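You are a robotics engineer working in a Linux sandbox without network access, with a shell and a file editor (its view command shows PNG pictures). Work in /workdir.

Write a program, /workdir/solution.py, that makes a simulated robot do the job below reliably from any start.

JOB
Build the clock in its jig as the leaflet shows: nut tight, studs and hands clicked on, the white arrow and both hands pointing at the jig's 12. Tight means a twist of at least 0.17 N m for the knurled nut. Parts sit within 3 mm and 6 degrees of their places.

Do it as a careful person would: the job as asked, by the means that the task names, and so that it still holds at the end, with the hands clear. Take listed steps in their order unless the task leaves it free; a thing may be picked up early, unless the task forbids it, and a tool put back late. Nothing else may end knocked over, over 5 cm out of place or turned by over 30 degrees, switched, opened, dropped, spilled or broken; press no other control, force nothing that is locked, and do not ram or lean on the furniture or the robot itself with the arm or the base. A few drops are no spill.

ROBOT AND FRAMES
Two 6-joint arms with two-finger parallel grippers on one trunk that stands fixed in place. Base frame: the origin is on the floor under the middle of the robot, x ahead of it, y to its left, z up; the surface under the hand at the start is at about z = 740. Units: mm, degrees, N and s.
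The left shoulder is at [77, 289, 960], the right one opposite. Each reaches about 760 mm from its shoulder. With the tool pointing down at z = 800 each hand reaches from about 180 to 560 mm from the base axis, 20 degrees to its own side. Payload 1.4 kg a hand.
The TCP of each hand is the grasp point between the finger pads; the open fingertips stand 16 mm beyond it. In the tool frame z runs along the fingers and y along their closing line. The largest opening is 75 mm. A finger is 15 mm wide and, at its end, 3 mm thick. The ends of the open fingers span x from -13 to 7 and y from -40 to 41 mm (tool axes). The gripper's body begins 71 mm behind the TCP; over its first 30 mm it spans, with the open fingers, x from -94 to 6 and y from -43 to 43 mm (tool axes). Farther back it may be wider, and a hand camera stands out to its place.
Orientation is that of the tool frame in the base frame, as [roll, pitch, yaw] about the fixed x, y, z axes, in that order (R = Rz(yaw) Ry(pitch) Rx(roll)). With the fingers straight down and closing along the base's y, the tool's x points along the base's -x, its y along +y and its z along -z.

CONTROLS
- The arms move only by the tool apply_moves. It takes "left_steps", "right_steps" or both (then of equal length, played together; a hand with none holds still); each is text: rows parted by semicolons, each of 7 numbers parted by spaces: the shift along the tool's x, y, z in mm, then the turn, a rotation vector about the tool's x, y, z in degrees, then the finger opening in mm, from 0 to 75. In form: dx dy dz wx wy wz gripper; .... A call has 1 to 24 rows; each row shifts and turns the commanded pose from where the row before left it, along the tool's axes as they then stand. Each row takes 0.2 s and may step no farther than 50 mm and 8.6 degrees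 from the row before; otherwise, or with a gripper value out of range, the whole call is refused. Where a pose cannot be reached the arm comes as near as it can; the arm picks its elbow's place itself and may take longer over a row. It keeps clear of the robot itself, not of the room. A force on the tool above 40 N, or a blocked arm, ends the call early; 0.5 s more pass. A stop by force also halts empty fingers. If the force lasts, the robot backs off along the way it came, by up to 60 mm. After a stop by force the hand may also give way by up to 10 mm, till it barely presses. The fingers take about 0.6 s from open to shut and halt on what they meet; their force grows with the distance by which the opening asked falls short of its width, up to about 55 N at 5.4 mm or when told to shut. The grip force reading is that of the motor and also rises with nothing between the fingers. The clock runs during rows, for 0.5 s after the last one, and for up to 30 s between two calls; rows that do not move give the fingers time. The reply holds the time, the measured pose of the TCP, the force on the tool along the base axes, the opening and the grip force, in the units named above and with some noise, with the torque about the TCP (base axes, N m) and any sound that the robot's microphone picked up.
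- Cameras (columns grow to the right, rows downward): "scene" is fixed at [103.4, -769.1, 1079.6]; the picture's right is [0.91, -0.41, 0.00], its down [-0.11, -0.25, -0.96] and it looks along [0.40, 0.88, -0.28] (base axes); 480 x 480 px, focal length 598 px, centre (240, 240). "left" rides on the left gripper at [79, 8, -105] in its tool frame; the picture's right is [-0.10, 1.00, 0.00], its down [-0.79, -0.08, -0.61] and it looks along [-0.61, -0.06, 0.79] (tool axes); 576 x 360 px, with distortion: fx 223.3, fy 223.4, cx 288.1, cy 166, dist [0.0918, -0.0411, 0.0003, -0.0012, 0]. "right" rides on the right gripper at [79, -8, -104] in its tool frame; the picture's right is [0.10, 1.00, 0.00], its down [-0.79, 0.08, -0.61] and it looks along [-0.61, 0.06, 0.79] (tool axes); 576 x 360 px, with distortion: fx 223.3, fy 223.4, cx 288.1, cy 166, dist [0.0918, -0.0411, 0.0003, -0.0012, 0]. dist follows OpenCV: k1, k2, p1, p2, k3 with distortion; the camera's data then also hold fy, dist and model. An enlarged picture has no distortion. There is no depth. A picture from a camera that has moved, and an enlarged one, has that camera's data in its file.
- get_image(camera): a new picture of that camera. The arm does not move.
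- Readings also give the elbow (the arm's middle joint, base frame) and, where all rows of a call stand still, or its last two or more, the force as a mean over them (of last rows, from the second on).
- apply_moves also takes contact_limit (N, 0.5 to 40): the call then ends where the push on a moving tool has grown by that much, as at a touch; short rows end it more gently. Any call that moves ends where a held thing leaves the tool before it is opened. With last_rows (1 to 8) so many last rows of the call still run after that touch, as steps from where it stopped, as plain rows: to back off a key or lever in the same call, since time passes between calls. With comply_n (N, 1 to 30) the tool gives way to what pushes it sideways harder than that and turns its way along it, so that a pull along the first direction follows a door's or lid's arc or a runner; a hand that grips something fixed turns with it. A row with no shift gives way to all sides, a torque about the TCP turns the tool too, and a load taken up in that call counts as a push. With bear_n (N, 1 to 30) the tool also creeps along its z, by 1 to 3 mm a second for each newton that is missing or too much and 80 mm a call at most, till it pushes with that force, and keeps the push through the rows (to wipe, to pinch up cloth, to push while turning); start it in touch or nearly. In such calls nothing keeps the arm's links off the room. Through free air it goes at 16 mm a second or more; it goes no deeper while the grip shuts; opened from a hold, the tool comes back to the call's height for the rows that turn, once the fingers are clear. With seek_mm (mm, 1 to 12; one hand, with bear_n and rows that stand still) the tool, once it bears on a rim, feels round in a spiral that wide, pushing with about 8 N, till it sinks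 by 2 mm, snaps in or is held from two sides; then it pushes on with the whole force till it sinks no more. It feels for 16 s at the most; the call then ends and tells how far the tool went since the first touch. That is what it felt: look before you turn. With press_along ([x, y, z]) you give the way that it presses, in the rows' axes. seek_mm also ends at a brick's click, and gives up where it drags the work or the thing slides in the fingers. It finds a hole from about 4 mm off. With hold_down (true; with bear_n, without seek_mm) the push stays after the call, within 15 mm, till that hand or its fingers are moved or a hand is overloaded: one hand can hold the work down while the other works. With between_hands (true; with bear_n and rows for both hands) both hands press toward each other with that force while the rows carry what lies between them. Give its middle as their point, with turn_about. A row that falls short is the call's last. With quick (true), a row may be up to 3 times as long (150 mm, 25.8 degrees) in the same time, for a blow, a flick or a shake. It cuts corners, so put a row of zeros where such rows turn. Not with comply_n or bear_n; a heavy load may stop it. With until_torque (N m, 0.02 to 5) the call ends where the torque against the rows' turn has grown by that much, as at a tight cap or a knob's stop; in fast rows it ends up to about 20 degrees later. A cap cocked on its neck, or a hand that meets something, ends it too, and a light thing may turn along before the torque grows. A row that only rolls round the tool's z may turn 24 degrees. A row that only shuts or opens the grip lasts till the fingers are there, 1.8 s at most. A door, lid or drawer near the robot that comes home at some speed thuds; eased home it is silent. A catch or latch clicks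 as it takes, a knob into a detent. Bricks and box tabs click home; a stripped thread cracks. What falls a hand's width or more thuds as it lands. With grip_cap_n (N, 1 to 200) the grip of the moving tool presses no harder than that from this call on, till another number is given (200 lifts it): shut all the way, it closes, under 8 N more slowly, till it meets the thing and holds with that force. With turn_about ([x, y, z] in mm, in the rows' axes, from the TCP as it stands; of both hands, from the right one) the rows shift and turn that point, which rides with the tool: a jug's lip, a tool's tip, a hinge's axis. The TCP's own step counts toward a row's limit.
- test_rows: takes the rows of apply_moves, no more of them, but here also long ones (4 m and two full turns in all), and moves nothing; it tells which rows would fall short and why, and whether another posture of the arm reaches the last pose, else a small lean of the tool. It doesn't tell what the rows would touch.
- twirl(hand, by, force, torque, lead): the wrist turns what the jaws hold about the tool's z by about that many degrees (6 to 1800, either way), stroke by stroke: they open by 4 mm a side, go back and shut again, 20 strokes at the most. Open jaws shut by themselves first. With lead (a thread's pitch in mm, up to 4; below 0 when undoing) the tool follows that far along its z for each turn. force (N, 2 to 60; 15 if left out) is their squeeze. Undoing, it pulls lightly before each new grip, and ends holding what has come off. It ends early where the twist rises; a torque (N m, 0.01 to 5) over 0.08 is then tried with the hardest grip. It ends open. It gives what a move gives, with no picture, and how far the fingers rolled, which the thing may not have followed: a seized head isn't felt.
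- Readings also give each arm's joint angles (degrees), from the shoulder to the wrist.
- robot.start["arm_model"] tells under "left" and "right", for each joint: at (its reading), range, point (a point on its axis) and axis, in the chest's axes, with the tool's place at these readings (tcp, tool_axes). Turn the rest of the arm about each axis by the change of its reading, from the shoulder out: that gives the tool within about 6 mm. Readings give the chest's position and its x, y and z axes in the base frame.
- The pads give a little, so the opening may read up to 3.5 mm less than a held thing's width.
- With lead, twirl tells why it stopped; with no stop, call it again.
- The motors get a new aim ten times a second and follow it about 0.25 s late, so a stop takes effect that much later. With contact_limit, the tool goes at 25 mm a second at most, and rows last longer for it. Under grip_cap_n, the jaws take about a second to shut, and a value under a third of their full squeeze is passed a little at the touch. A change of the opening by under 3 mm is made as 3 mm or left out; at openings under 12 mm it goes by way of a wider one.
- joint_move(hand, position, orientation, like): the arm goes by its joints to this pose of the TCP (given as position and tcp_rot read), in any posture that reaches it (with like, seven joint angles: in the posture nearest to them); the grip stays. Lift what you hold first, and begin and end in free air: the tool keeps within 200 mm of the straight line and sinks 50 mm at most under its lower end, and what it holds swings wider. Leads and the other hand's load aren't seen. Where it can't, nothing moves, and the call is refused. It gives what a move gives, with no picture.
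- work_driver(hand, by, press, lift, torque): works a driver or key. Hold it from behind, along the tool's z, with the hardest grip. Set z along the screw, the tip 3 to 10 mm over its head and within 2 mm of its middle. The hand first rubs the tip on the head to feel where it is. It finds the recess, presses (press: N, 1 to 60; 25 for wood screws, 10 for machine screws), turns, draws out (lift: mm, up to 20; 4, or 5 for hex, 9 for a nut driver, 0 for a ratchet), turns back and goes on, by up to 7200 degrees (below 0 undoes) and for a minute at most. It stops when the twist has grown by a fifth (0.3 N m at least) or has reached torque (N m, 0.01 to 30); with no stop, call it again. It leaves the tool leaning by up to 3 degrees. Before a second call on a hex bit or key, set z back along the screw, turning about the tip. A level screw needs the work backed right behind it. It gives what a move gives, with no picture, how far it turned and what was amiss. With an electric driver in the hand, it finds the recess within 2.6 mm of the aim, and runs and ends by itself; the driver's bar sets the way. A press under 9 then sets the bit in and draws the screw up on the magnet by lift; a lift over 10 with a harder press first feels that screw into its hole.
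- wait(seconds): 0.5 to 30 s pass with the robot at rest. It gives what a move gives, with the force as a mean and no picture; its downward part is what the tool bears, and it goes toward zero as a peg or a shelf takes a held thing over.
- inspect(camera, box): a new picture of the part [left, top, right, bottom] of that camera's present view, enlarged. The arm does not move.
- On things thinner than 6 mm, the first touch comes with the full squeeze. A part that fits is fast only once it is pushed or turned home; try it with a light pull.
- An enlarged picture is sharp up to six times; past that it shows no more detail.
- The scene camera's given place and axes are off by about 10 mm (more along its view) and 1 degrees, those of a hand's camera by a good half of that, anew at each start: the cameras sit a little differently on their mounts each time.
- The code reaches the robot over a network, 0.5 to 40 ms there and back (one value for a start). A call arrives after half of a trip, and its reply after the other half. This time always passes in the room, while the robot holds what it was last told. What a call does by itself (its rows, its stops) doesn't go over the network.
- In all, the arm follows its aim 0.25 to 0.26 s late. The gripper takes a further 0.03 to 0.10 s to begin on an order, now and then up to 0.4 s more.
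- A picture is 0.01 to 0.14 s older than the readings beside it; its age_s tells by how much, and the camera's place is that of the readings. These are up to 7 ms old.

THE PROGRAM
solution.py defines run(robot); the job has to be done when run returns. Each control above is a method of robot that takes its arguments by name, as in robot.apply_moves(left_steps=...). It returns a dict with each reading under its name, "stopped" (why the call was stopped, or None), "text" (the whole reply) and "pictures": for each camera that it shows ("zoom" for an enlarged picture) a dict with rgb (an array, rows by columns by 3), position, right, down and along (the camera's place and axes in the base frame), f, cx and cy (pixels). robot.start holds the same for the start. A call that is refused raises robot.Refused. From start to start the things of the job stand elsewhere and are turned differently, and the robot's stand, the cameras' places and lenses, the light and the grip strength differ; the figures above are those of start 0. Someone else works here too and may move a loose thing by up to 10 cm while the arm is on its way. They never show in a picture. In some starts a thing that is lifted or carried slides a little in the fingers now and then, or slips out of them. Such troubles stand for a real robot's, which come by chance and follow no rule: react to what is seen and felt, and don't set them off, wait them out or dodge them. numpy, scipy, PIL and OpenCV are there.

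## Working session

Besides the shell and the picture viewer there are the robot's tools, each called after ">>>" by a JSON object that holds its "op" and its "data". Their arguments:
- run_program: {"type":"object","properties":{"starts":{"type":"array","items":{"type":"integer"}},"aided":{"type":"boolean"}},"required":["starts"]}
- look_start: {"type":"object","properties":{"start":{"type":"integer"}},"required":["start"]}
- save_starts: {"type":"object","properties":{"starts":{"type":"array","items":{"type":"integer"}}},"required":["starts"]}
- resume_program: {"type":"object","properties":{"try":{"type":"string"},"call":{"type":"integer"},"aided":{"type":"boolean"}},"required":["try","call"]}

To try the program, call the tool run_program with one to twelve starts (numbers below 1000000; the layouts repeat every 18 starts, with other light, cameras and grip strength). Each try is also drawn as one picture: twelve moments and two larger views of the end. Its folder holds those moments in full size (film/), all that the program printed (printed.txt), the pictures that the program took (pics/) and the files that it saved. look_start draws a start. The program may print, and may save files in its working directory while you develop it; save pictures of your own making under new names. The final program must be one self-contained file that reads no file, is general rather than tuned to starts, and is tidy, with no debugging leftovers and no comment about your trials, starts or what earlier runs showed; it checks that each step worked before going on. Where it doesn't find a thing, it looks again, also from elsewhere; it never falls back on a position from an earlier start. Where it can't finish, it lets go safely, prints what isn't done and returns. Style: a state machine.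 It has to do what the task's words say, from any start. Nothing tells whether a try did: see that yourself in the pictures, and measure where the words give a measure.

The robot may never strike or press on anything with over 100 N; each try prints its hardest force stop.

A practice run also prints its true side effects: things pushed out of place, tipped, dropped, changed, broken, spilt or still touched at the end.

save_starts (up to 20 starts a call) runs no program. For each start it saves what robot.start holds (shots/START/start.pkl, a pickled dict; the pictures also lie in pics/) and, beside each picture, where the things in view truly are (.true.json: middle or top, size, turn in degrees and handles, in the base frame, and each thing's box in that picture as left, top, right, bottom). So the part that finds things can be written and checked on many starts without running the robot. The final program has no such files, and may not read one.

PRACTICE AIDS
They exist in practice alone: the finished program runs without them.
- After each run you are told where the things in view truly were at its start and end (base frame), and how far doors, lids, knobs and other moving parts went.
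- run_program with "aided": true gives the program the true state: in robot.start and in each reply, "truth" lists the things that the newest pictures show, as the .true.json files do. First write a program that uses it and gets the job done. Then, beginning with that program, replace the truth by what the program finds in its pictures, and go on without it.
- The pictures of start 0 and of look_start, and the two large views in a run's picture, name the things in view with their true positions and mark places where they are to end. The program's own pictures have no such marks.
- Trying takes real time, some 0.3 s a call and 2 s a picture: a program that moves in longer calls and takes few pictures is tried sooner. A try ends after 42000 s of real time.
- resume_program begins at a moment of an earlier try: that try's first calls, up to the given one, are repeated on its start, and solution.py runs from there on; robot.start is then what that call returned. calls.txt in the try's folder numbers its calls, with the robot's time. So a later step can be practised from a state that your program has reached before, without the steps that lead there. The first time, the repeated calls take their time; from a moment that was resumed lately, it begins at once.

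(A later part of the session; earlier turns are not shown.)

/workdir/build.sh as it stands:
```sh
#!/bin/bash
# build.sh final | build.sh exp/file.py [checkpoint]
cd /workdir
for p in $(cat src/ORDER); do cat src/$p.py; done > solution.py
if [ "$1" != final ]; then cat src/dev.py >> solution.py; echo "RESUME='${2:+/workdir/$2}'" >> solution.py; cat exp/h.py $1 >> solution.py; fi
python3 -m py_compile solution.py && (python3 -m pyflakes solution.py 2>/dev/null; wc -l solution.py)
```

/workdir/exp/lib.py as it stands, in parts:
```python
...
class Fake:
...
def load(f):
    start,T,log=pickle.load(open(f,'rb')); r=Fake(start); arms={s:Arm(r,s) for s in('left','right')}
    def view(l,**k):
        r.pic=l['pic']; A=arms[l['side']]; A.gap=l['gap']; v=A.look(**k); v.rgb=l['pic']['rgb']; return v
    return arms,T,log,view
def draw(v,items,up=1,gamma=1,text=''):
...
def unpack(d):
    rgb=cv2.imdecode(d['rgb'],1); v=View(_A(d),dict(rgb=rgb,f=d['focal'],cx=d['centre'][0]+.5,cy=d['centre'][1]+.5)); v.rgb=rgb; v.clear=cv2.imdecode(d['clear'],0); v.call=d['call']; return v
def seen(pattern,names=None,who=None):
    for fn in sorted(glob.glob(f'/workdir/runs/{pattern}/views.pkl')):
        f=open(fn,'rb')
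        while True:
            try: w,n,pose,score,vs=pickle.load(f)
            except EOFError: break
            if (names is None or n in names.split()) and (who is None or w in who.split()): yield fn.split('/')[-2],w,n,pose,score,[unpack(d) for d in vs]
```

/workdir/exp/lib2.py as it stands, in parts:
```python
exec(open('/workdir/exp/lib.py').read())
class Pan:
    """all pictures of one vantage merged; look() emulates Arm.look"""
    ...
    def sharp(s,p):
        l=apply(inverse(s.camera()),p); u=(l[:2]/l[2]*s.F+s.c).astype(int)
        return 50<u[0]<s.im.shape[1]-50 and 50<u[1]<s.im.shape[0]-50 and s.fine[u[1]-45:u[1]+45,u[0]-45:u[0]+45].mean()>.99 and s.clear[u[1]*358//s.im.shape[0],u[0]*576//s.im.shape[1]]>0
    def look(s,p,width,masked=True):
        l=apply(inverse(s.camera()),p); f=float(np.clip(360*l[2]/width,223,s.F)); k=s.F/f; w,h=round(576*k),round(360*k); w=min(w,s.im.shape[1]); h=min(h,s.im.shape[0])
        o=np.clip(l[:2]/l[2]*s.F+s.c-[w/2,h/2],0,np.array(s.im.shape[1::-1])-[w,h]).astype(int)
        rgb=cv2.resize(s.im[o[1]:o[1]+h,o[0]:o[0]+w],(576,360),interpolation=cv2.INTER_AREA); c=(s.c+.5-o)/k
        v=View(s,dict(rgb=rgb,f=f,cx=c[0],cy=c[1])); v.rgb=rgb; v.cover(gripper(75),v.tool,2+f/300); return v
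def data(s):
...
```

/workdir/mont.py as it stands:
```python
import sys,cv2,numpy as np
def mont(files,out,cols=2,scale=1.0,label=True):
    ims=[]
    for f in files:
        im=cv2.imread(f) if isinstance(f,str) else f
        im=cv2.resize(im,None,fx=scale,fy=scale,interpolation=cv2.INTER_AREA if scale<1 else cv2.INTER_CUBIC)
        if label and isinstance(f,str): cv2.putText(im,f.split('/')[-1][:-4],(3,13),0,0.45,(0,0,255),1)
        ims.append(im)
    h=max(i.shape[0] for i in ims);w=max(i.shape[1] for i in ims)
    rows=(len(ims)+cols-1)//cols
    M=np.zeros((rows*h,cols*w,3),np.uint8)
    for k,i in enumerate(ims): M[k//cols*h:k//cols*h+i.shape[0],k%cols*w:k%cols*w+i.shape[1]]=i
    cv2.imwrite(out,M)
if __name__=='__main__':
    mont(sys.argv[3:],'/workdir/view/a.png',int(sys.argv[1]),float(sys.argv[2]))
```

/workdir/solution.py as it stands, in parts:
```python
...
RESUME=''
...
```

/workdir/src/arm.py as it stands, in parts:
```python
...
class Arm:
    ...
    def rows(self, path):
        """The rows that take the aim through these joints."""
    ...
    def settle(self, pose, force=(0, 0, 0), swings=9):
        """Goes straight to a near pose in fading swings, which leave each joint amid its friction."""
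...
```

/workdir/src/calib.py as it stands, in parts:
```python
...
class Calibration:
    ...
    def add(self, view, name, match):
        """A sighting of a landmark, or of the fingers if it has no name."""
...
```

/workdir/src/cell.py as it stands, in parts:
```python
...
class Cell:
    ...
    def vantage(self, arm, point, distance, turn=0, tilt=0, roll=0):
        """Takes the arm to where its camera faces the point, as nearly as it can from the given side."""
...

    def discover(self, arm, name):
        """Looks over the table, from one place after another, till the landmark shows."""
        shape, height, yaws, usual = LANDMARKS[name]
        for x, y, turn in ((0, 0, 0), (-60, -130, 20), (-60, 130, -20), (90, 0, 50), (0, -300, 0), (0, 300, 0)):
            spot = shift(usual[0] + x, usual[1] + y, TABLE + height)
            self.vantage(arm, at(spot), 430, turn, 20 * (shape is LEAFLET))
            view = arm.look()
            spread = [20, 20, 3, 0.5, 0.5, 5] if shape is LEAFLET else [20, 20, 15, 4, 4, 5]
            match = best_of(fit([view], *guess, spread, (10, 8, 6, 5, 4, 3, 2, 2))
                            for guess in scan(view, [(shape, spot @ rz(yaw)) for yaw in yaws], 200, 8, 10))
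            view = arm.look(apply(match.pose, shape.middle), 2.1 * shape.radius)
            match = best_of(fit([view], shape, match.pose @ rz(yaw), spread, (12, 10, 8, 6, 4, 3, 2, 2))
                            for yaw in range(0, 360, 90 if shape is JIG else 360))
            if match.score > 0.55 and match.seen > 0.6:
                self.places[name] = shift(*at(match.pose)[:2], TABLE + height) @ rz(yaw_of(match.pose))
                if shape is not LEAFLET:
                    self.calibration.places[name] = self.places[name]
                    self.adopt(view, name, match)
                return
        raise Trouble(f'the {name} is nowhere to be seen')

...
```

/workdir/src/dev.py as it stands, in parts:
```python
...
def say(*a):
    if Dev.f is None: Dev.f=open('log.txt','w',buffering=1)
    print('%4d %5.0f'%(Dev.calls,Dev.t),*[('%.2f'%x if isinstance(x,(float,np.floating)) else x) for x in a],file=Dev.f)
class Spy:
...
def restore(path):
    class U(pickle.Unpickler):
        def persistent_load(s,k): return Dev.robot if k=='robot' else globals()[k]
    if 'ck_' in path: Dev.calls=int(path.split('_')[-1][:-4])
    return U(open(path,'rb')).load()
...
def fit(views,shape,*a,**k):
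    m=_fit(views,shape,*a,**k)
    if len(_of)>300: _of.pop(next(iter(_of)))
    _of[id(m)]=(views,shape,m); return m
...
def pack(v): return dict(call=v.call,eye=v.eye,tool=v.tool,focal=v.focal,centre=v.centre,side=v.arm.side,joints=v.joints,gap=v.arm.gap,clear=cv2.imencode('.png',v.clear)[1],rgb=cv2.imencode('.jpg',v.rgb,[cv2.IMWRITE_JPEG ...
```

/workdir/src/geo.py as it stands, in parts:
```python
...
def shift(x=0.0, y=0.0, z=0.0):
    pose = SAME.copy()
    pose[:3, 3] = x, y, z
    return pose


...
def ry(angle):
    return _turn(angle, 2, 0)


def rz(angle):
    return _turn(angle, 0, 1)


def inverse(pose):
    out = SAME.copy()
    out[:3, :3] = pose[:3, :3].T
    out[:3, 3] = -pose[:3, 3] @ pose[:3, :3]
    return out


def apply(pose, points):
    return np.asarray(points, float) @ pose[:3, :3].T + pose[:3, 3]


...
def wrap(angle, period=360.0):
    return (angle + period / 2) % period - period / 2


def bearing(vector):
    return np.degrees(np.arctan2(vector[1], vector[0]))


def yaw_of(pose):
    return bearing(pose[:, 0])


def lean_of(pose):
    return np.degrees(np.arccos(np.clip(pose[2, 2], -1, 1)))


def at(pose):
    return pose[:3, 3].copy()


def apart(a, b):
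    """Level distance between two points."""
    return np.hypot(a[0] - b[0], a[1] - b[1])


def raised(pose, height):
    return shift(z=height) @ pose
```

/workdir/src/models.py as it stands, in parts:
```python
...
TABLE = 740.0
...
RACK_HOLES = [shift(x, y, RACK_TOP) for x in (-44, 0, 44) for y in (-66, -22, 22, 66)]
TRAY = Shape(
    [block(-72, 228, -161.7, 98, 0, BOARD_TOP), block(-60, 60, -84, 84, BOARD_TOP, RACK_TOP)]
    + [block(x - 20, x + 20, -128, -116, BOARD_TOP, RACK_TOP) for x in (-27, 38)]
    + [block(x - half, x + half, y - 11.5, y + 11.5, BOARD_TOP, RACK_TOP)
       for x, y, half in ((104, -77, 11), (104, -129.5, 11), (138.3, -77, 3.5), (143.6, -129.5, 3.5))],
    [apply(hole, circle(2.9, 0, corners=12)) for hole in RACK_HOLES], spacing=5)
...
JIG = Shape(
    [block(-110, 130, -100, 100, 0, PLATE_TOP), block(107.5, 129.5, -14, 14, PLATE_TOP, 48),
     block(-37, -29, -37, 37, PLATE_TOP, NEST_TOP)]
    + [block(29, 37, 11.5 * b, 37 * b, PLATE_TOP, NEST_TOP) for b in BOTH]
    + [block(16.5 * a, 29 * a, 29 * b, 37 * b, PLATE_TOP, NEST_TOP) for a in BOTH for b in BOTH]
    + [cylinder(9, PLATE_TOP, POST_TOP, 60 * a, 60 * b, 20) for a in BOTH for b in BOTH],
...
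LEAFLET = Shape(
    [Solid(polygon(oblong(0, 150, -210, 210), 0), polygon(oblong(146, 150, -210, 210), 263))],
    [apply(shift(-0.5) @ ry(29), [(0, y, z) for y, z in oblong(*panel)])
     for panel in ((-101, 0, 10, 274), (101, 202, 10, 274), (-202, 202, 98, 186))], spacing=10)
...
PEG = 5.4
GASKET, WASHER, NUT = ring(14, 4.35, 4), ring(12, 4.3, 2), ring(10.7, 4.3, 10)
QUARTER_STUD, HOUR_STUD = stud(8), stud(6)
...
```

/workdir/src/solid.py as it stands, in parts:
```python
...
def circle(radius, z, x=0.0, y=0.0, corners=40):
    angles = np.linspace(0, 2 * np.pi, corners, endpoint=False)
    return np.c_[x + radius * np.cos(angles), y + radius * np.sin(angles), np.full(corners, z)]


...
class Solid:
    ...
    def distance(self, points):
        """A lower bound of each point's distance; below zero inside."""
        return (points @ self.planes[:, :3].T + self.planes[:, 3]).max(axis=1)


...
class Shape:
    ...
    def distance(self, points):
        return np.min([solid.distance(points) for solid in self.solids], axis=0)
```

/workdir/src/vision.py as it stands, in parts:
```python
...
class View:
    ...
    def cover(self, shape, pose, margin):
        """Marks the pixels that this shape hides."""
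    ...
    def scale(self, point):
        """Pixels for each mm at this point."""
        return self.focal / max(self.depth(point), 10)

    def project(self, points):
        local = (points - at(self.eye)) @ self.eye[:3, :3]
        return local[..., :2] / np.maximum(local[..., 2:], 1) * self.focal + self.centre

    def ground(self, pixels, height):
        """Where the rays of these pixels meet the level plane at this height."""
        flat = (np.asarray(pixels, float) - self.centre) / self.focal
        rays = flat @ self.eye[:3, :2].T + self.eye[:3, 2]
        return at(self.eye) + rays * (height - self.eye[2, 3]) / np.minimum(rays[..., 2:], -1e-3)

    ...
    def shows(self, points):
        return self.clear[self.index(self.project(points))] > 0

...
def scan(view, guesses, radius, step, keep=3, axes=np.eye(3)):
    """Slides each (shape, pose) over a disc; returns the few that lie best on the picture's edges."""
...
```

View /workdir/view/a.png

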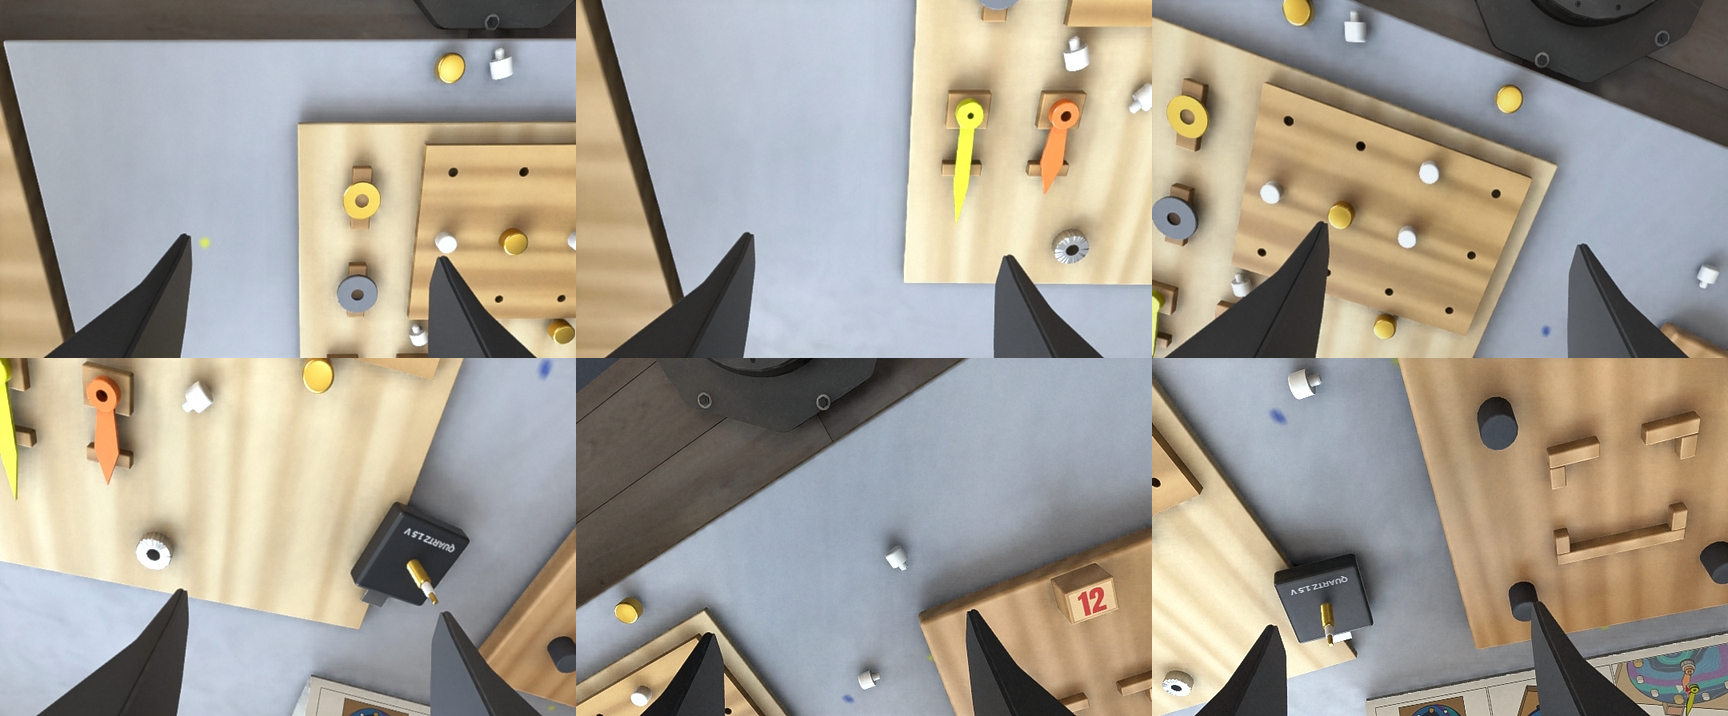

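```bash
cd /workdir; cat > exp/m1.py <<'E'
exec(open('/workdir/exp/lib2.py').read())
def blobs(view, scale, most=25):
    """Pixels of small spots that differ from what lies round them, the plainest first."""
    small = np.clip(view.lab[::2, ::2] * [2.5, 1.2, 1.2] + [0, 128, 128], 0, 255).astype(np.uint8)
    odd = (small - cv2.medianBlur(small, 2 * round(11 * scale) + 1).astype(np.float32)) / np.float32([2.5, 1.2, 1.2])
    odd = np.linalg.norm(odd, axis=2) * view.clear[::2, ::2]
    odd = cv2.GaussianBlur(odd / (odd + 10), (0, 0), 1.6 * scale)
    odd -= 0.7*cv2.GaussianBlur(odd, (0, 0), 5 * scale)
    peaks = (odd >= cv2.dilate(odd, np.ones((2 * round(4.5 * scale) + 1,) * 2))) & (odd > 0.1)
    o=np.argsort(-odd[peaks])
    return 2 * np.argwhere(peaks)[o][:, ::-1], odd[peaks][o], odd
if __name__=='__main__':
  import collections; V=collections.defaultdict(list); N=[]
  for s in range(12):
    places,T,out,res=data(s); ims=[]
    for p,ds in out:
        v=unpack(ds[1]); v.cover(LEAFLET,places['leaflet'],8); px,val,odd=blobs(v,v.scale(p))
        im=v.rgb[:,:,::-1].copy()
        for u,w in zip(px,val):
            if w>.18: cv2.circle(im,tuple(map(int,u)),int(w*40),(0,0,255),1)
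        ims.append(im); N.append([(val>x).sum() for x in(.15,.2,.25,.3)])
        for t in T:
            if 'jig' in t['name'] or 'face' in t['name']: continue
            if v.shows(t['p']+circle(14,0)).all():
                d=np.linalg.norm(px-v.project(t['p']),axis=1)/v.scale(t['p']); i=d.argmin(); V[t['name']].append((round(float(val[i]),2),round(float(d[i]),1),s))
    if s==int(sys.argv[1]): cv2.imwrite('view/a.png',np.vstack([np.hstack(ims[:3]),np.hstack(ims[3:])]))
  for k,x in V.items(): print(k,len(x),sorted(x)[:8],sorted(x,key=lambda a:-a[1])[:5])
  print(np.mean(N,axis=0),np.max(N,axis=0))
E
python3 exp/m1.py 8
```

```text
rubber gasket 12 [(0.37, 2.4, 11), (0.37, 5.1, 8), (0.38, 1.6, 7), (0.38, 2.5, 0), (0.38, 3.7, 3), (0.38, 3.9, 6), (0.38, 4.0, 9), (0.38, 4.3, 4)] [(0.38, 6.9, 1), (0.37, 5.1, 8), (0.38, 4.4, 5), (0.38, 4.3, 4), (0.39, 4.1, 2)]
brass washer 20 [(0.34, 8.9, 7), (0.35, 8.2, 9), (0.36, 6.0, 11), (0.36, 7.2, 5), (0.36, 8.4, 8), (0.36, 10.9, 11), (0.37, 6.5, 10), (0.37, 6.6, 6)] [(0.36, 10.9, 11), (0.39, 10.5, 1), (0.4, 10.5, 4), (0.4, 10.2, 0), (0.37, 10.1, 6)]
quarter stud 64 [(0.36, 0.6, 10), (0.38, 7.1, 3), (0.39, 7.5, 1), (0.4, 0.9, 4), (0.4, 3.3, 7), (0.4, 3.9, 10), (0.4, 9.2, 0), (0.41, 0.7, 6)] [(0.42, 10.7, 11), (0.41, 10.2, 11), (0.43, 9.3, 11), (0.4, 9.2, 0), (0.41, 8.2, 10)]
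clock movement 14 [(0.4, 6.8, 1), (0.41, 5.2, 9), (0.41, 7.1, 7), (0.41, 9.0, 3), (0.41, 11.6, 10), (0.42, 7.2, 10), (0.43, 4.7, 1), (0.43, 7.7, 8)] [(0.41, 11.6, 10), (0.43, 10.5, 11), (0.45, 9.5, 3), (0.41, 9.0, 3), (0.45, 8.9, 2)]
knurled nut 27 [(0.36, 3.6, 8), (0.36, 3.7, 1), (0.37, 2.8, 9), (0.37, 3.3, 2), (0.38, 11.9, 3), (0.39, 3.7, 2), (0.39, 4.3, 3), (0.39, 11.1, 10)] [(0.42, 13.7, 0), (0.41, 13.5, 7), (0.42, 12.4, 7), (0.43, 12.3, 0), (0.4, 12.1, 10)]
hour stud 87 [(0.33, 2.4, 8), (0.33, 4.9, 7), (0.34, 3.9, 2), (0.34, 4.4, 3), (0.34, 8.6, 9), (0.35, 1.6, 9), (0.35, 7.4, 4), (0.36, 1.6, 10)] [(0.36, 16.5, 4), (0.46, 13.0, 11), (0.48, 11.8, 11), (0.44, 11.2, 9), (0.37, 11.1, 9)]
[50.92 39.06 31.74 23.82] [80 62 50 42]
```

View /workdir/view/a.png

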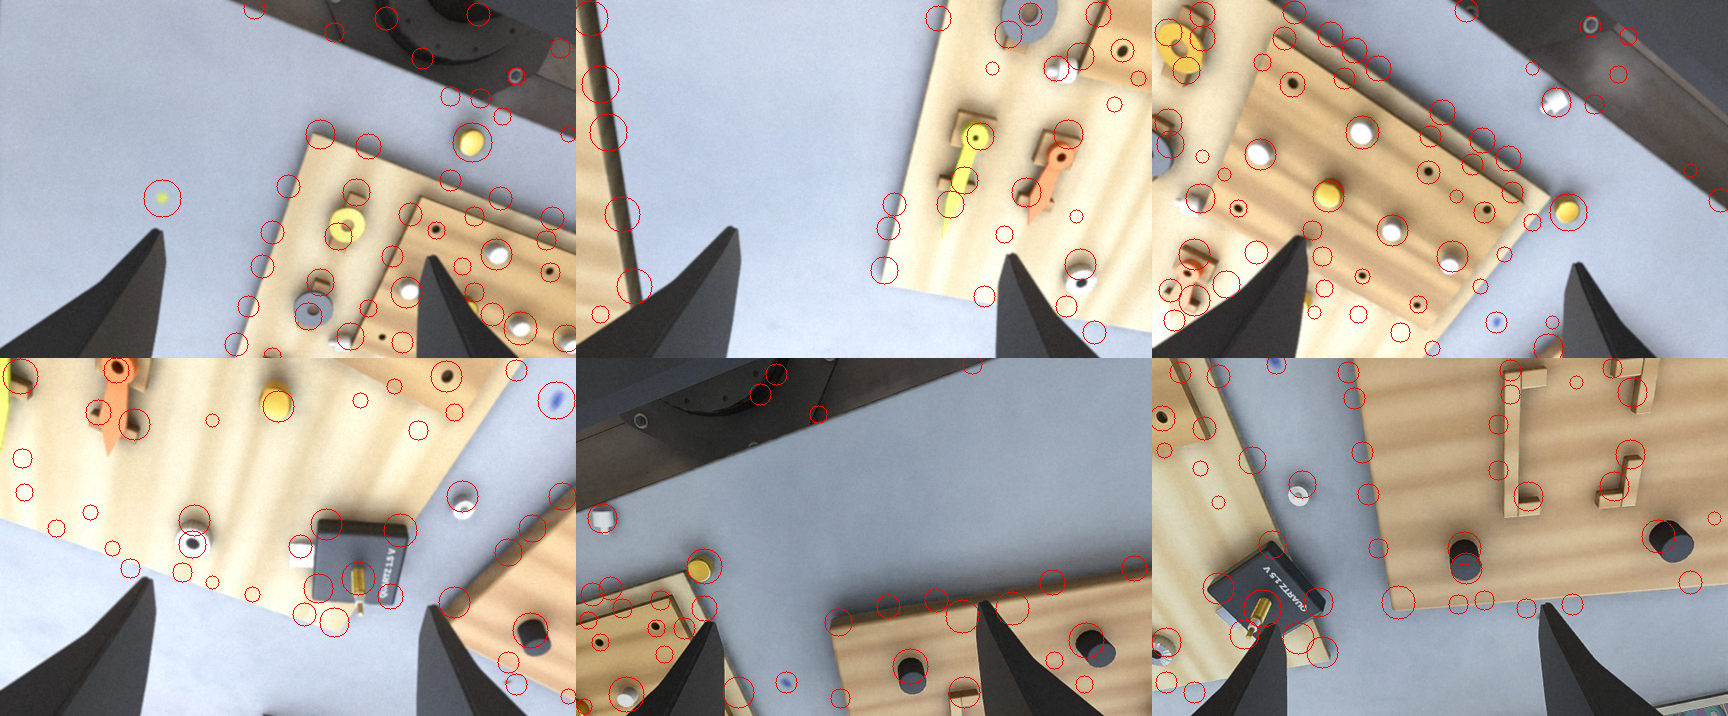

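```bash
cd /workdir; cat > exp/m2.py <<'E'
exec(open('/workdir/exp/lib2.py').read())
Kind = collections.namedtuple('Kind', 'name shape colour leans')
def resting(shape, pose):
    pose = shift(*-apply(pose, shape.middle)) @ pose
    return raised(pose, -apply(pose, shape.corners)[:, 2].min())
KS=[Kind('hour stud',HOUR_STUD,(100,0,0),(0,90,180)),Kind('quarter stud',QUARTER_STUD,(80,5,75),(0,40,90,180)),Kind('knurled nut',NUT,(100,0,0),(0,)),
 Kind('brass washer',WASHER,(80,5,75),(0,)),Kind('rubber gasket',GASKET,(50,2,-15),(0,))]
def stances(k): return [resting(k.shape,rz(y)@ry(l)) for l in k.leans for y in range(0,360,15 if l%180 else 360)]
def disc(r): return cv2.getStructuringElement(cv2.MORPH_ELLIPSE,(2*round(r)+1,)*2)
def blobs(view,kind,scale):
    like=-np.linalg.norm(view.lab-np.float32(kind.colour),axis=2)
    r=kind.shape.radius*scale
    odd=cv2.morphologyEx(like,cv2.MORPH_TOPHAT,disc(1.3*r))*view.clear
    odd=cv2.GaussianBlur(cv2.morphologyEx(odd,cv2.MORPH_OPEN,disc(2*scale)),(0,0),0.5*r)
    peaks=(odd>=cv2.dilate(odd,np.ones((2*round(r)+1,)*2)))&(odd>2)
    o=np.argsort(-odd[peaks])
    return np.argwhere(peaks)[o][:, ::-1], odd[peaks][o]
def support(places,p):
    z=TABLE
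    for n,sh in (('tray',TRAY),('jig',JIG)):
        l=apply(inverse(places[n]),p)
        for so in sh.solids:
            top=so.upper[0,2]
            if so.distance(np.array([[l[0],l[1],top-.1]]))[0]<0: z=max(z,top+places[n][2,3])
    return z
def colours(v,shape,pose):
    m=np.zeros(v.clear.shape,np.uint8); cv2.fillConvexPoly(m,cv2.convexHull(v.project(apply(pose,shape.solids[0].corners)).round().astype(np.int32)),1)
    sc=v.scale(at(pose)); o=cv2.dilate(m,disc(4*sc))-cv2.dilate(m,disc(1*sc))
    return np.median(v.lab[m>0],axis=0),np.median(v.lab[o>0],axis=0)
def recognise(v,k,spot,radius):
    gs=[(k.shape,shift(*spot)@s) for s in stances(k)]
    return sorted((fit([v],*g,[3,3,.3,.5,.5,6],(5,4,3,2,2)) for g in scan(v,gs,radius,.7,6)),key=lambda m:-m.score)
if __name__=='__main__':
  R=[]; t0=time.time()
  for s in range(12):
    places,T,out,res=data(s)
    for vi,(p,ds) in enumerate(out):
        v=unpack(ds[1]); v.cover(LEAFLET,places['leaflet'],8); pan=Pan(ds)
        for k in KS:
            px,val=blobs(v,k,v.scale(p)); hit=set()
            for rank,(u,w) in enumerate(list(zip(px,val))[:14]):
                z=next(z for z in (762,757,749,740) if support(places,v.ground(u,z+6))>=z-.1); spot=v.ground(u,z+6); 
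                ti=min(range(len(T)),key=lambda i:apart(T[i]['p'],spot)); t=T[ti]; d=apart(t['p'],spot)
                if d<12: hit.add(ti)
                if not pan.sharp(spot): continue
                spot[2]=z-PEG*('stud' in k.name and min(apart(at(places['tray']@h),spot) for h in RACK_HOLES)<8)
                z=pan.look(spot,70); m=recognise(z,k,spot,7)[0]
                c=z.project(apply(m.pose,k.shape.middle)).astype(int).clip(50,z.size-50)
                R.append(dict(s=s,vi=vi,kind=k.name,val=w,rank=rank,true=t['name'] if d<12 else '',d=d,tilt=t.get('tilt') or 0,yaw=t['yaw'],score=m.score,pose=m.pose,col=colours(z,k.shape,m.pose),im=draw(z,[(k.shape,m.pose)])[c[1]-50:c[1]+50,c[0]-50:c[0]+50].copy()))
            for ti,t in enumerate(T):
                if t['name']==k.name and ti not in hit and v.shows(t['p']+circle(14,0)).all(): print('missed',s,vi,t['name'],t['p'])
  pickle.dump(R,open('/tmp/R.pkl','wb')); print(len(R),time.time()-t0)
E
python3 exp/m2.py
cat > exp/m3.py <<'E'
exec(open('/workdir/exp/lib.py').read())
R=pickle.load(open('/tmp/R.pkl','rb')); rows=[]
def row(X,n=16):
    ims=[]
    for r in X[:n]:
        im=r['im'].copy(); cv2.putText(im,'%.2f %d'%(r['score'],r['val']),(2,12),0,.42,(0,0,255),1); cv2.putText(im,'%d %d/%d'%(r['s'],r['tilt'],lean_of(r['pose'])),(2,96),0,.4,(0,0,255),1); ims.append(im)
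    rows.append(np.hstack(ims+[np.zeros((100,100,3),np.uint8)]*(n-len(ims))))
for k in dict.fromkeys(r['kind'] for r in R):
    A=sorted([r for r in R if r['kind']==k==r['true']],key=lambda r:r['score']); B=sorted([r for r in R if r['kind']==k!=r['true']],key=lambda r:-r['score'])
    q=lambda X,f:np.percentile([f(r) for r in X],[0,5,50,95,100],axis=0).T.round(2).tolist()
    print(k,len(A),len(B)); 
    for key in('val','rank','score','d'): print('  ',key,q(A,lambda r:r[key]),q(B,lambda r:r[key]))
    print('   col',q(A,lambda r:r['col'][0].astype(int)))
    W=[r for r in A if abs(r['tilt']-lean_of(r['pose']))>20 or (80<r['tilt']<100 and abs(wrap(bearing(r['pose'][:,2])-r['yaw']-90))>15)]; print('   wrong stance',len(W))
    row(A); row(B)
    if W: row(W)
cv2.imwrite('view/a.png',np.vstack(rows))
E
python3 exp/m3.py
```

```text
missed 0 2 hour stud [388.97 -35.3  748.  ]
missed 1 1 knurled nut [489.61 -61.61 754.  ]
missed 1 2 hour stud [372.5  -73.66 755.  ]
missed 2 2 hour stud [461.82 -84.92 759.  ]
missed 2 5 hour stud [580.44  45.63 746.  ]
missed 3 5 knurled nut [ 559.52 -230.92  754.  ]
missed 5 2 hour stud [470.68  52.81 746.  ]
missed 6 2 hour stud [376.38 -27.24 759.  ]
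missed 7 1 knurled nut [ 596.34 -106.14  754.  ]
missed 7 2 hour stud [ 452.43 -150.45  759.  ]
missed 7 2 quarter stud [452.24 -62.45 759.  ]
missed 7 5 knurled nut [ 596.34 -106.14  754.  ]
missed 8 1 knurled nut [513.4  -46.78 754.  ]
missed 8 2 hour stud [ 384.62 -116.19  755.  ]
missed 9 2 hour stud [421.72 -20.48 759.  ]
missed 9 2 hour stud [ 465.52 -108.58  759.  ]
missed 9 2 hour stud [436.92  68.49 746.  ]
missed 10 2 quarter stud [477.   -75.41 757.  ]
missed 11 2 hour stud [281.12 -22.37 746.  ]
missed 11 2 hour stud [182.52  49.81 746.  ]
missed 11 4 hour stud [281.12 -22.37 746.  ]
missed 11 4 hour stud [264.74  23.5  746.  ]
missed 11 5 knurled nut [ 407.12 -141.33  754.  ]
3935 435.4002184867859
hour stud 98 691
   val [6.33, 11.01, 20.59, 35.31, 40.76] [4.9, 6.29, 16.2, 28.65, 44.7]
   rank [0.0, 0.0, 4.0, 11.15, 13.0] [0.0, 0.5, 7.0, 13.0, 13.0]
   score [0.29, 0.5, 0.64, 0.75, 0.79] [0.04, 0.08, 0.27, 0.5, 0.81]
   d [0.08, 0.4, 2.29, 5.9, 9.72] [0.38, 9.02, 44.06, 135.69, 298.71]
   col [[60.0, 69.85, 86.0, 99.0, 99.0], [-2.0, -1.0, 0.0, 1.0, 1.0], [-4.0, -1.0, 0.0, 7.0, 17.0]]
   wrong stance 55
quarter stud 72 698
   val [7.56, 13.01, 28.83, 45.07, 54.6] [2.12, 3.58, 9.57, 26.71, 41.48]
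   rank [0.0, 0.0, 1.0, 8.45, 13.0] [0.0, 1.0, 7.0, 13.0, 13.0]
   score [0.46, 0.56, 0.66, 0.78, 0.83] [0.05, 0.11, 0.26, 0.49, 0.57]
   d [0.36, 0.67, 2.08, 4.13, 4.83] [0.24, 5.29, 47.71, 144.68, 250.05]
   col [[43.0, 51.55, 73.5, 89.0, 97.0], [-12.0, -5.45, 1.0, 4.0, 6.0], [25.0, 34.0, 50.0, 58.45, 61.0]]
   wrong stance 11
knurled nut 21 758
   val [6.85, 11.52, 21.76, 27.75, 31.92] [2.18, 6.09, 15.8, 28.22, 36.22]
   rank [0.0, 0.0, 2.0, 7.0, 13.0] [0.0, 1.0, 7.0, 13.0, 13.0]
   score [0.24, 0.54, 0.63, 0.72, 0.76] [0.03, 0.07, 0.17, 0.26, 0.35]
   d [0.91, 2.16, 3.3, 6.46, 11.9] [0.08, 2.09, 41.82, 148.72, 342.08]
   col [[55.0, 63.0, 85.0, 95.0, 96.0], [0.0, 0.0, 0.0, 0.0, 0.0], [-1.0, 0.0, 0.0, 3.0, 6.0]]
   wrong stance 0
brass washer 25 741
   val [17.41, 18.09, 31.23, 36.5, 39.2] [2.02, 3.32, 10.9, 30.34, 50.17]
   rank [0.0, 0.0, 1.0, 3.8, 5.0] [0.0, 0.0, 7.0, 13.0, 13.0]
   score [0.49, 0.57, 0.7, 0.75, 0.78] [0.03, 0.07, 0.16, 0.3, 0.35]
   d [3.3, 3.31, 5.05, 6.42, 6.57] [0.24, 2.05, 47.01, 140.57, 250.05]
   col [[68.0, 75.0, 87.0, 97.8, 98.0], [-16.0, -13.8, -2.0, 3.6, 5.0], [38.0, 43.2, 59.0, 64.0, 64.0]]
   wrong stance 0
rubber gasket 35 796
   val [11.4, 12.34, 23.04, 26.76, 29.24] [2.04, 3.95, 9.47, 20.12, 39.28]
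   rank [0.0, 0.0, 0.0, 2.6, 4.0] [0.0, 1.0, 7.0, 13.0, 13.0]
   score [0.17, 0.57, 0.75, 0.84, 0.86] [0.04, 0.09, 0.15, 0.24, 0.34]
   d [2.87, 3.63, 5.07, 8.03, 10.29] [0.7, 7.17, 42.53, 129.65, 321.36]
   col [[47.0, 52.7, 59.0, 71.3, 72.0], [-2.0, -2.0, 0.0, 0.0, 1.0], [-11.0, -10.3, -6.0, -1.4, 0.0]]
   wrong stance 0
```

View /workdir/view/a.png

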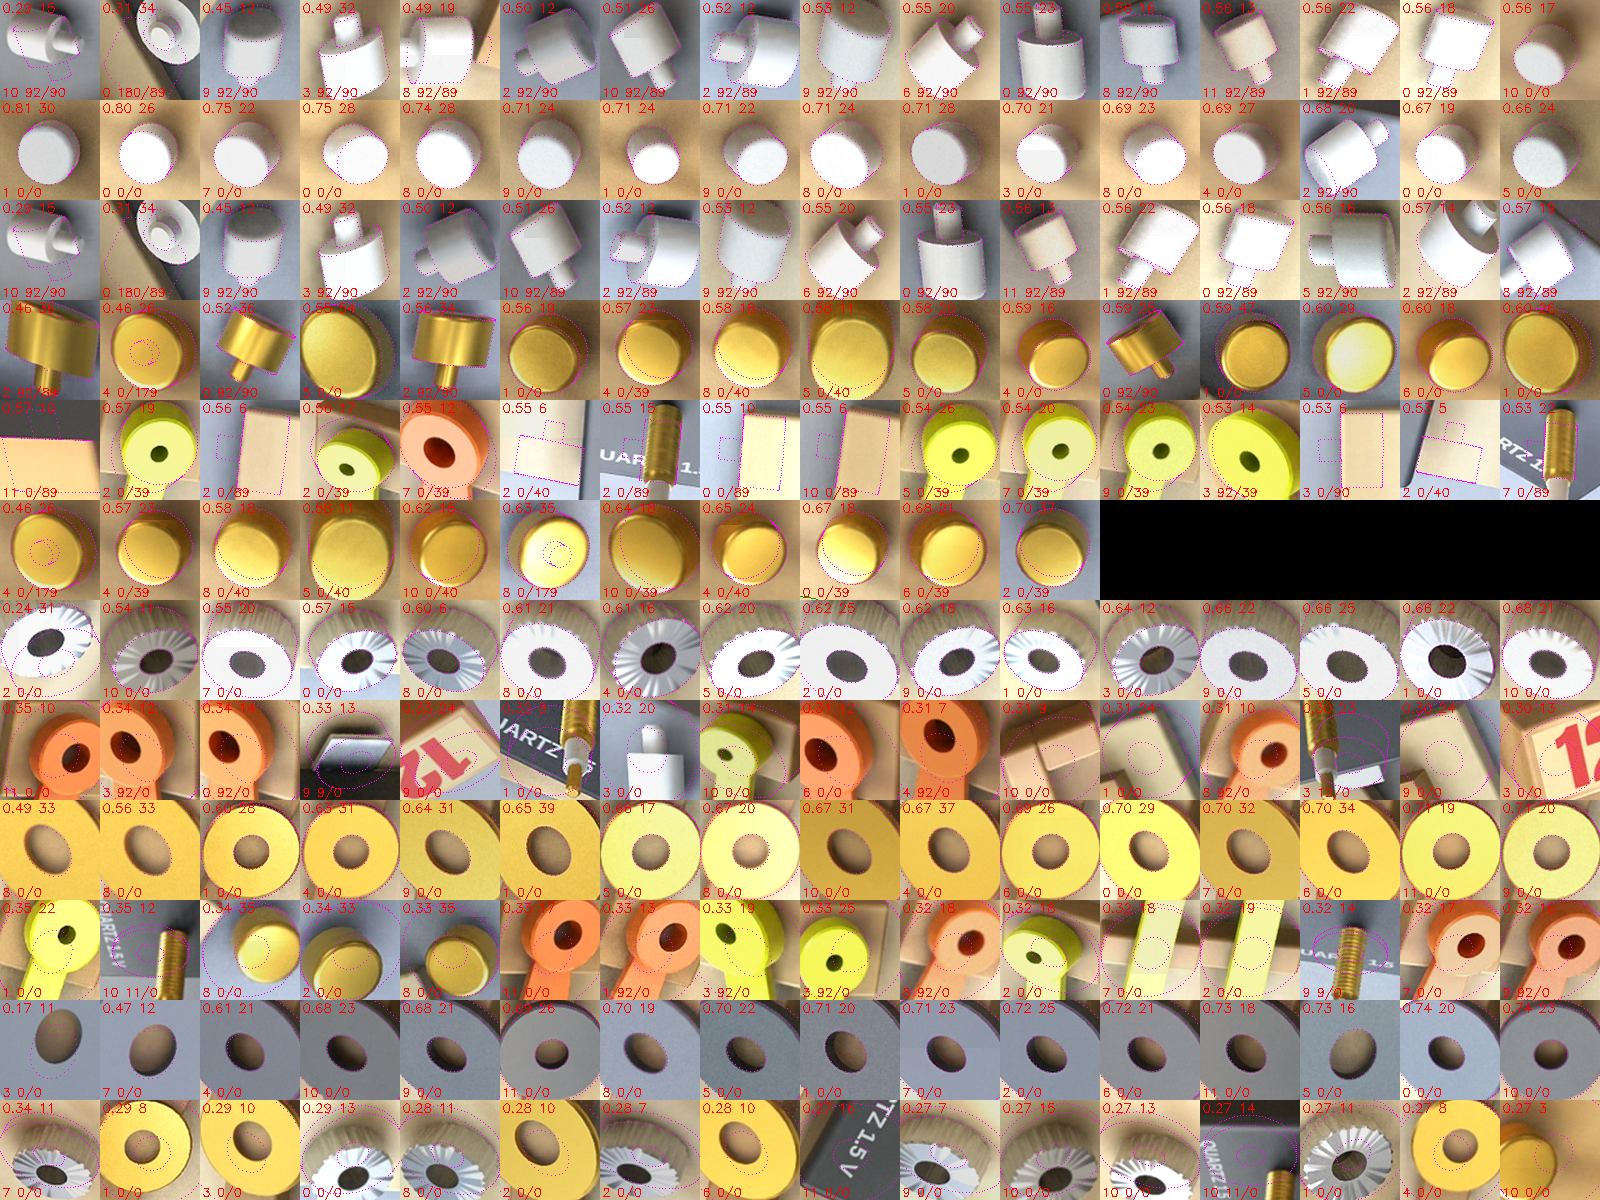

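```bash
cd /workdir; cat > exp/m4.py <<'E'
exec(open('/workdir/exp/lib2.py').read())
def rect(v,T,R,n):
    g=np.linspace(R,-R,n); P=apply(T,np.stack([*np.meshgrid(g,g,indexing='ij'),np.zeros((n,n))],-1)); u=v.project(P).astype(np.float32)
    return cv2.remap(v.rgb[:,:,::-1],u[...,0],u[...,1],1)
ims=[];last={}; side=[]
for name,w,n,pose,score,vs in seen('039*','FACE'):
    if w=='discover': last[name]=(pose,vs[0])
    elif name.endswith(('t3',)): side.append(vs[0].rgb[:,:,::-1])
for name,(pose,v) in last.items():
    im=rect(v,pose@rz(-yaw_of(pose))@shift(z=-30),200,280); cv2.putText(im,name[9:],(2,14),0,.5,(0,0,255),1); ims.append(im)
a=np.vstack([np.hstack(ims[:6]),np.hstack(ims[6:])]); b=np.hstack(side[:3])[:,:1680]
cv2.imwrite('view/a.png',np.vstack([a,b]))
E
python3 exp/m4.py; ls runs/024*/ runs/026*/film | head -40
```

```text
runs/024_start11/:
calls.txt
ck_150.pkl
ck_157.pkl
ck_163.pkl
film
film.png
log.txt
o
pics
printed.txt
solution.py
views.pkl

runs/026_start11/film:
00_334s.png
01_352s.png
02_352s.png
03_373s.png
04_393s.png
05_414s.png
06_414s.png
07_438s.png
08_462s.png
09_487s.png
10_487s.png
11_512s.png
```

View /workdir/view/a.png

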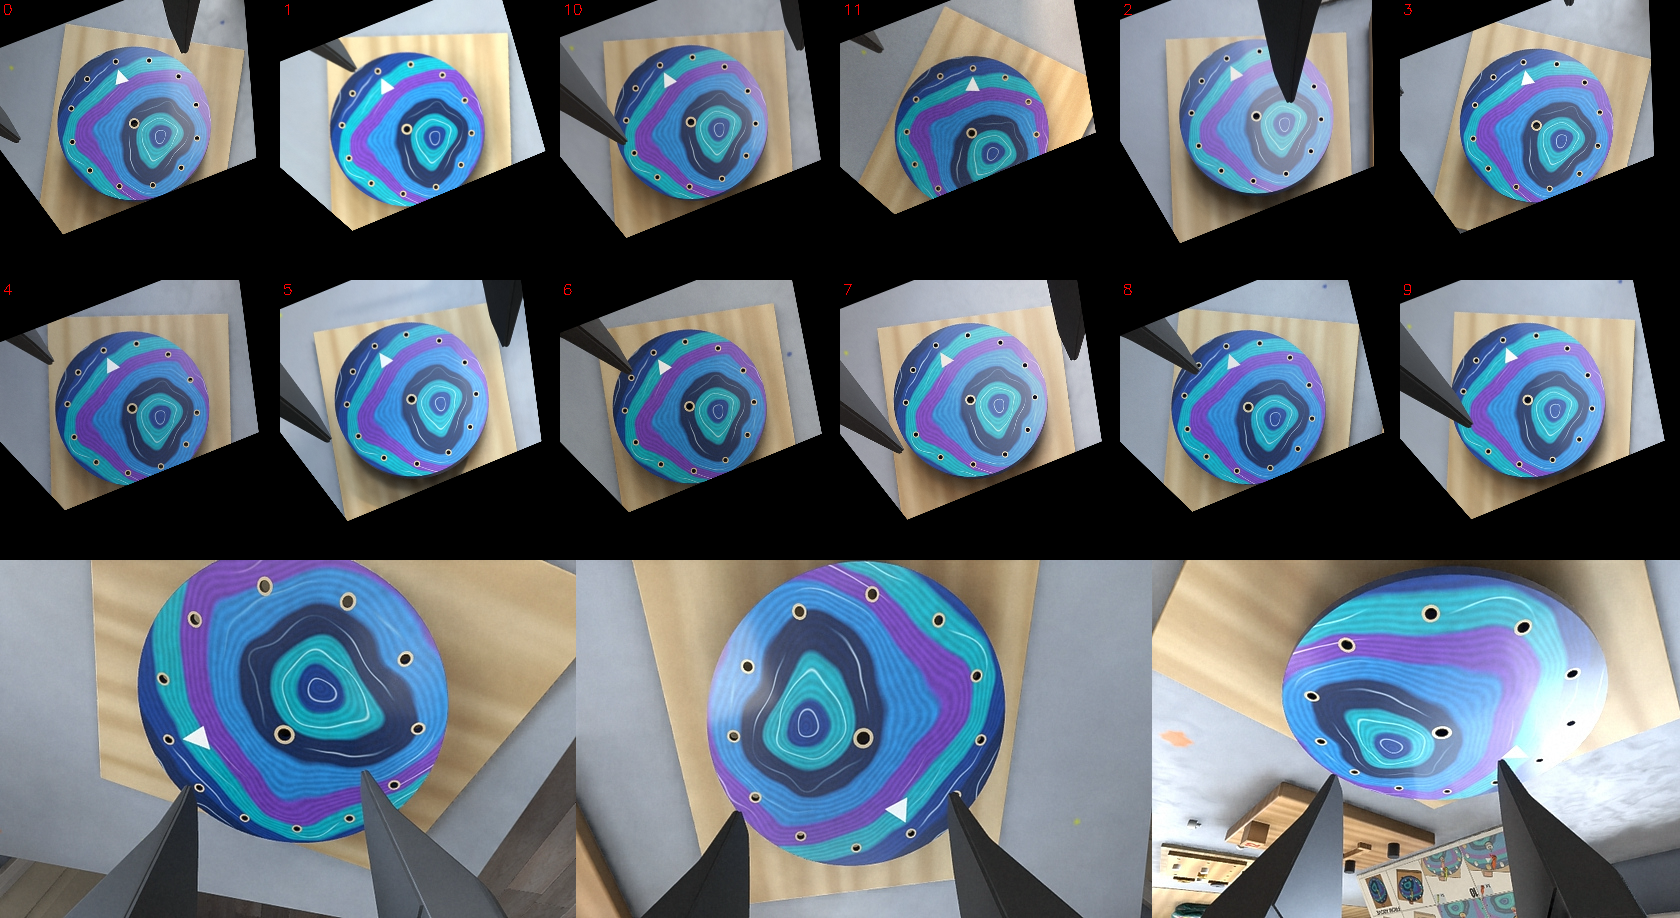

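```bash
cd /workdir; ls -la view/a.png exp/m*.py
```

```text
-rw-r--r-- 1 agent agent     756 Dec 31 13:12 exp/m0.py
-rw-r--r-- 1 agent agent    1769 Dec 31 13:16 exp/m1.py
-rw-r--r-- 1 agent agent    3372 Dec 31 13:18 exp/m2.py
-rw-r--r-- 1 agent agent    1153 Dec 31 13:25 exp/m3.py
-rw-r--r-- 1 agent agent     730 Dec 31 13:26 exp/m4.py
-rw-r--r-- 1 agent agent 1971793 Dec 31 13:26 view/a.png
```

```bash
cd /workdir; cat > exp/m5.py <<'E'
def run(robot):
    r=Spy(robot); cell,f=restore(RESUME); L,R=cell.arms
    L.settle(raised(L.pose(),60),swings=1); p=at(cell.places['face']); out=[]
    say(p)
    for side in ((330,0,-20),(300,60,10)):
        cell.vantage(L,p,*side); out.append(pack(L.look(p,340)))
    pickle.dump((p,out),open('data.pkl','wb'))
E
./build.sh exp/m5.py runs/026_start11/ck_273.pkl
```

```text
1003 solution.py
```

>>> {"op": "resume_program", "data": {"try": "026_start11", "call": 273}}

```text
start 11: the program ran to its end; ended at 527 s after 8 calls; force stops 0; side effects: none; picture: runs/040_start11/film.png
truly, at the start (base frame, mm): clock jig middle [418.0, 140.0, 764.0], turned -90.0 degrees; clock movement middle [440.0, -55.0, 777.0], turned -9.0 degrees; rubber gasket middle [313.0, -276.0, 759.0], turned -89.0 degrees; poured clock face middle [369.0, 503.0, 782.0], turned -93.0 degrees; brass washer middle [248.0, -278.0, 758.0], turned -89.0 degrees; knurled nut middle [415.0, -147.0, 754.0], turned -13.0 degrees; quarter stud middle [200.0, -62.0, 757.0], turned -65.0 degrees; hour stud middle [272.0, -133.0, 759.0], turned -89.0 degrees; hour stud middle [317.0, -176.0, 759.0], turned -89.0 degrees; quarter stud middle [193.0, -254.0, 748.0], turned 29.0 degrees; hour stud middle [290.0, -27.0, 746.0], turned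 146.0 degrees; hour stud middle [192.0, 46.0, 746.0], turned 169.0 degrees; quarter stud middle [273.0, -177.0, 759.0], turned -89.0 degrees; hour stud middle [318.0, -220.0, 759.0], turned -89.0 degrees; hour stud middle [274.0, 19.0, 746.0], turned -139.0 degrees; quarter stud middle [316.0, -132.0, 759.0], turned -89.0 degrees
truly, at the end (base frame, mm): clock jig middle [418.0, 140.0, 764.0], turned -90.0 degrees; clock movement middle [416.0, 141.0, 790.0], turned -90.0 degrees; rubber gasket middle [408.0, 141.0, 780.0], turned 8.0 degrees; poured clock face middle [408.0, 141.0, 785.0], turned -88.0 degrees; brass washer middle [248.0, -278.0, 758.0], turned -89.0 degrees; knurled nut middle [415.0, -147.0, 754.0], turned -13.0 degrees; quarter stud middle [200.0, -62.0, 757.0], turned -65.0 degrees; hour stud middle [272.0, -133.0, 759.0], turned -89.0 degrees; hour stud middle [317.0, -176.0, 759.0], turned -89.0 degrees; quarter stud middle [193.0, -254.0, 748.0], turned 29.0 degrees; hour stud middle [290.0, -27.0, 746.0], turned 146.0 degrees; hour stud middle [192.0, 46.0, 746.0], turned 169.0 degrees; quarter stud middle [273.0, -177.0, 759.0], turned -89.0 degrees; hour stud middle [318.0, -220.0, 759.0], turned -89.0 degrees; hour stud middle [274.0, 19.0, 746.0], turned -139.0 degrees; quarter stud middle [316.0, -132.0, 759.0], turned -89.0 degrees
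```

```bash
cd /workdir; cat > exp/m6.py <<'E'
exec(open('/workdir/exp/lib2.py').read())
def rect(v,T,R,n):
    g=np.linspace(R,-R,n); P=apply(T,np.stack([*np.meshgrid(g,g,indexing='ij'),np.zeros((n,n))],-1)); u=v.project(P).astype(np.float32)
    return cv2.remap(v.rgb[:,:,::-1],u[...,0],u[...,1],1)
p,out=pickle.load(open('runs/040_start11/data.pkl','rb')); V=[unpack(d) for d in out]
ims=[]
for v,z in ((V[0],0),(V[1],0),(V[0],-30)):
    im=rect(v,shift(*p)@shift(z=z)@rz(-26),160,577)
    for k in range(-160,161,20):
        u=round(288-k*1.8); im[u,::4]=im[::4,u]=(0,0,255) if k else (255,0,0)
    ims.append(im[:576,:576])
cv2.imwrite('view/a.png',np.vstack([np.hstack(ims),np.hstack([V[0].rgb[:,:,::-1],V[1].rgb[:,:,::-1],0*V[0].rgb])]))
E
python3 exp/m6.py
```

```text
(no output)
```

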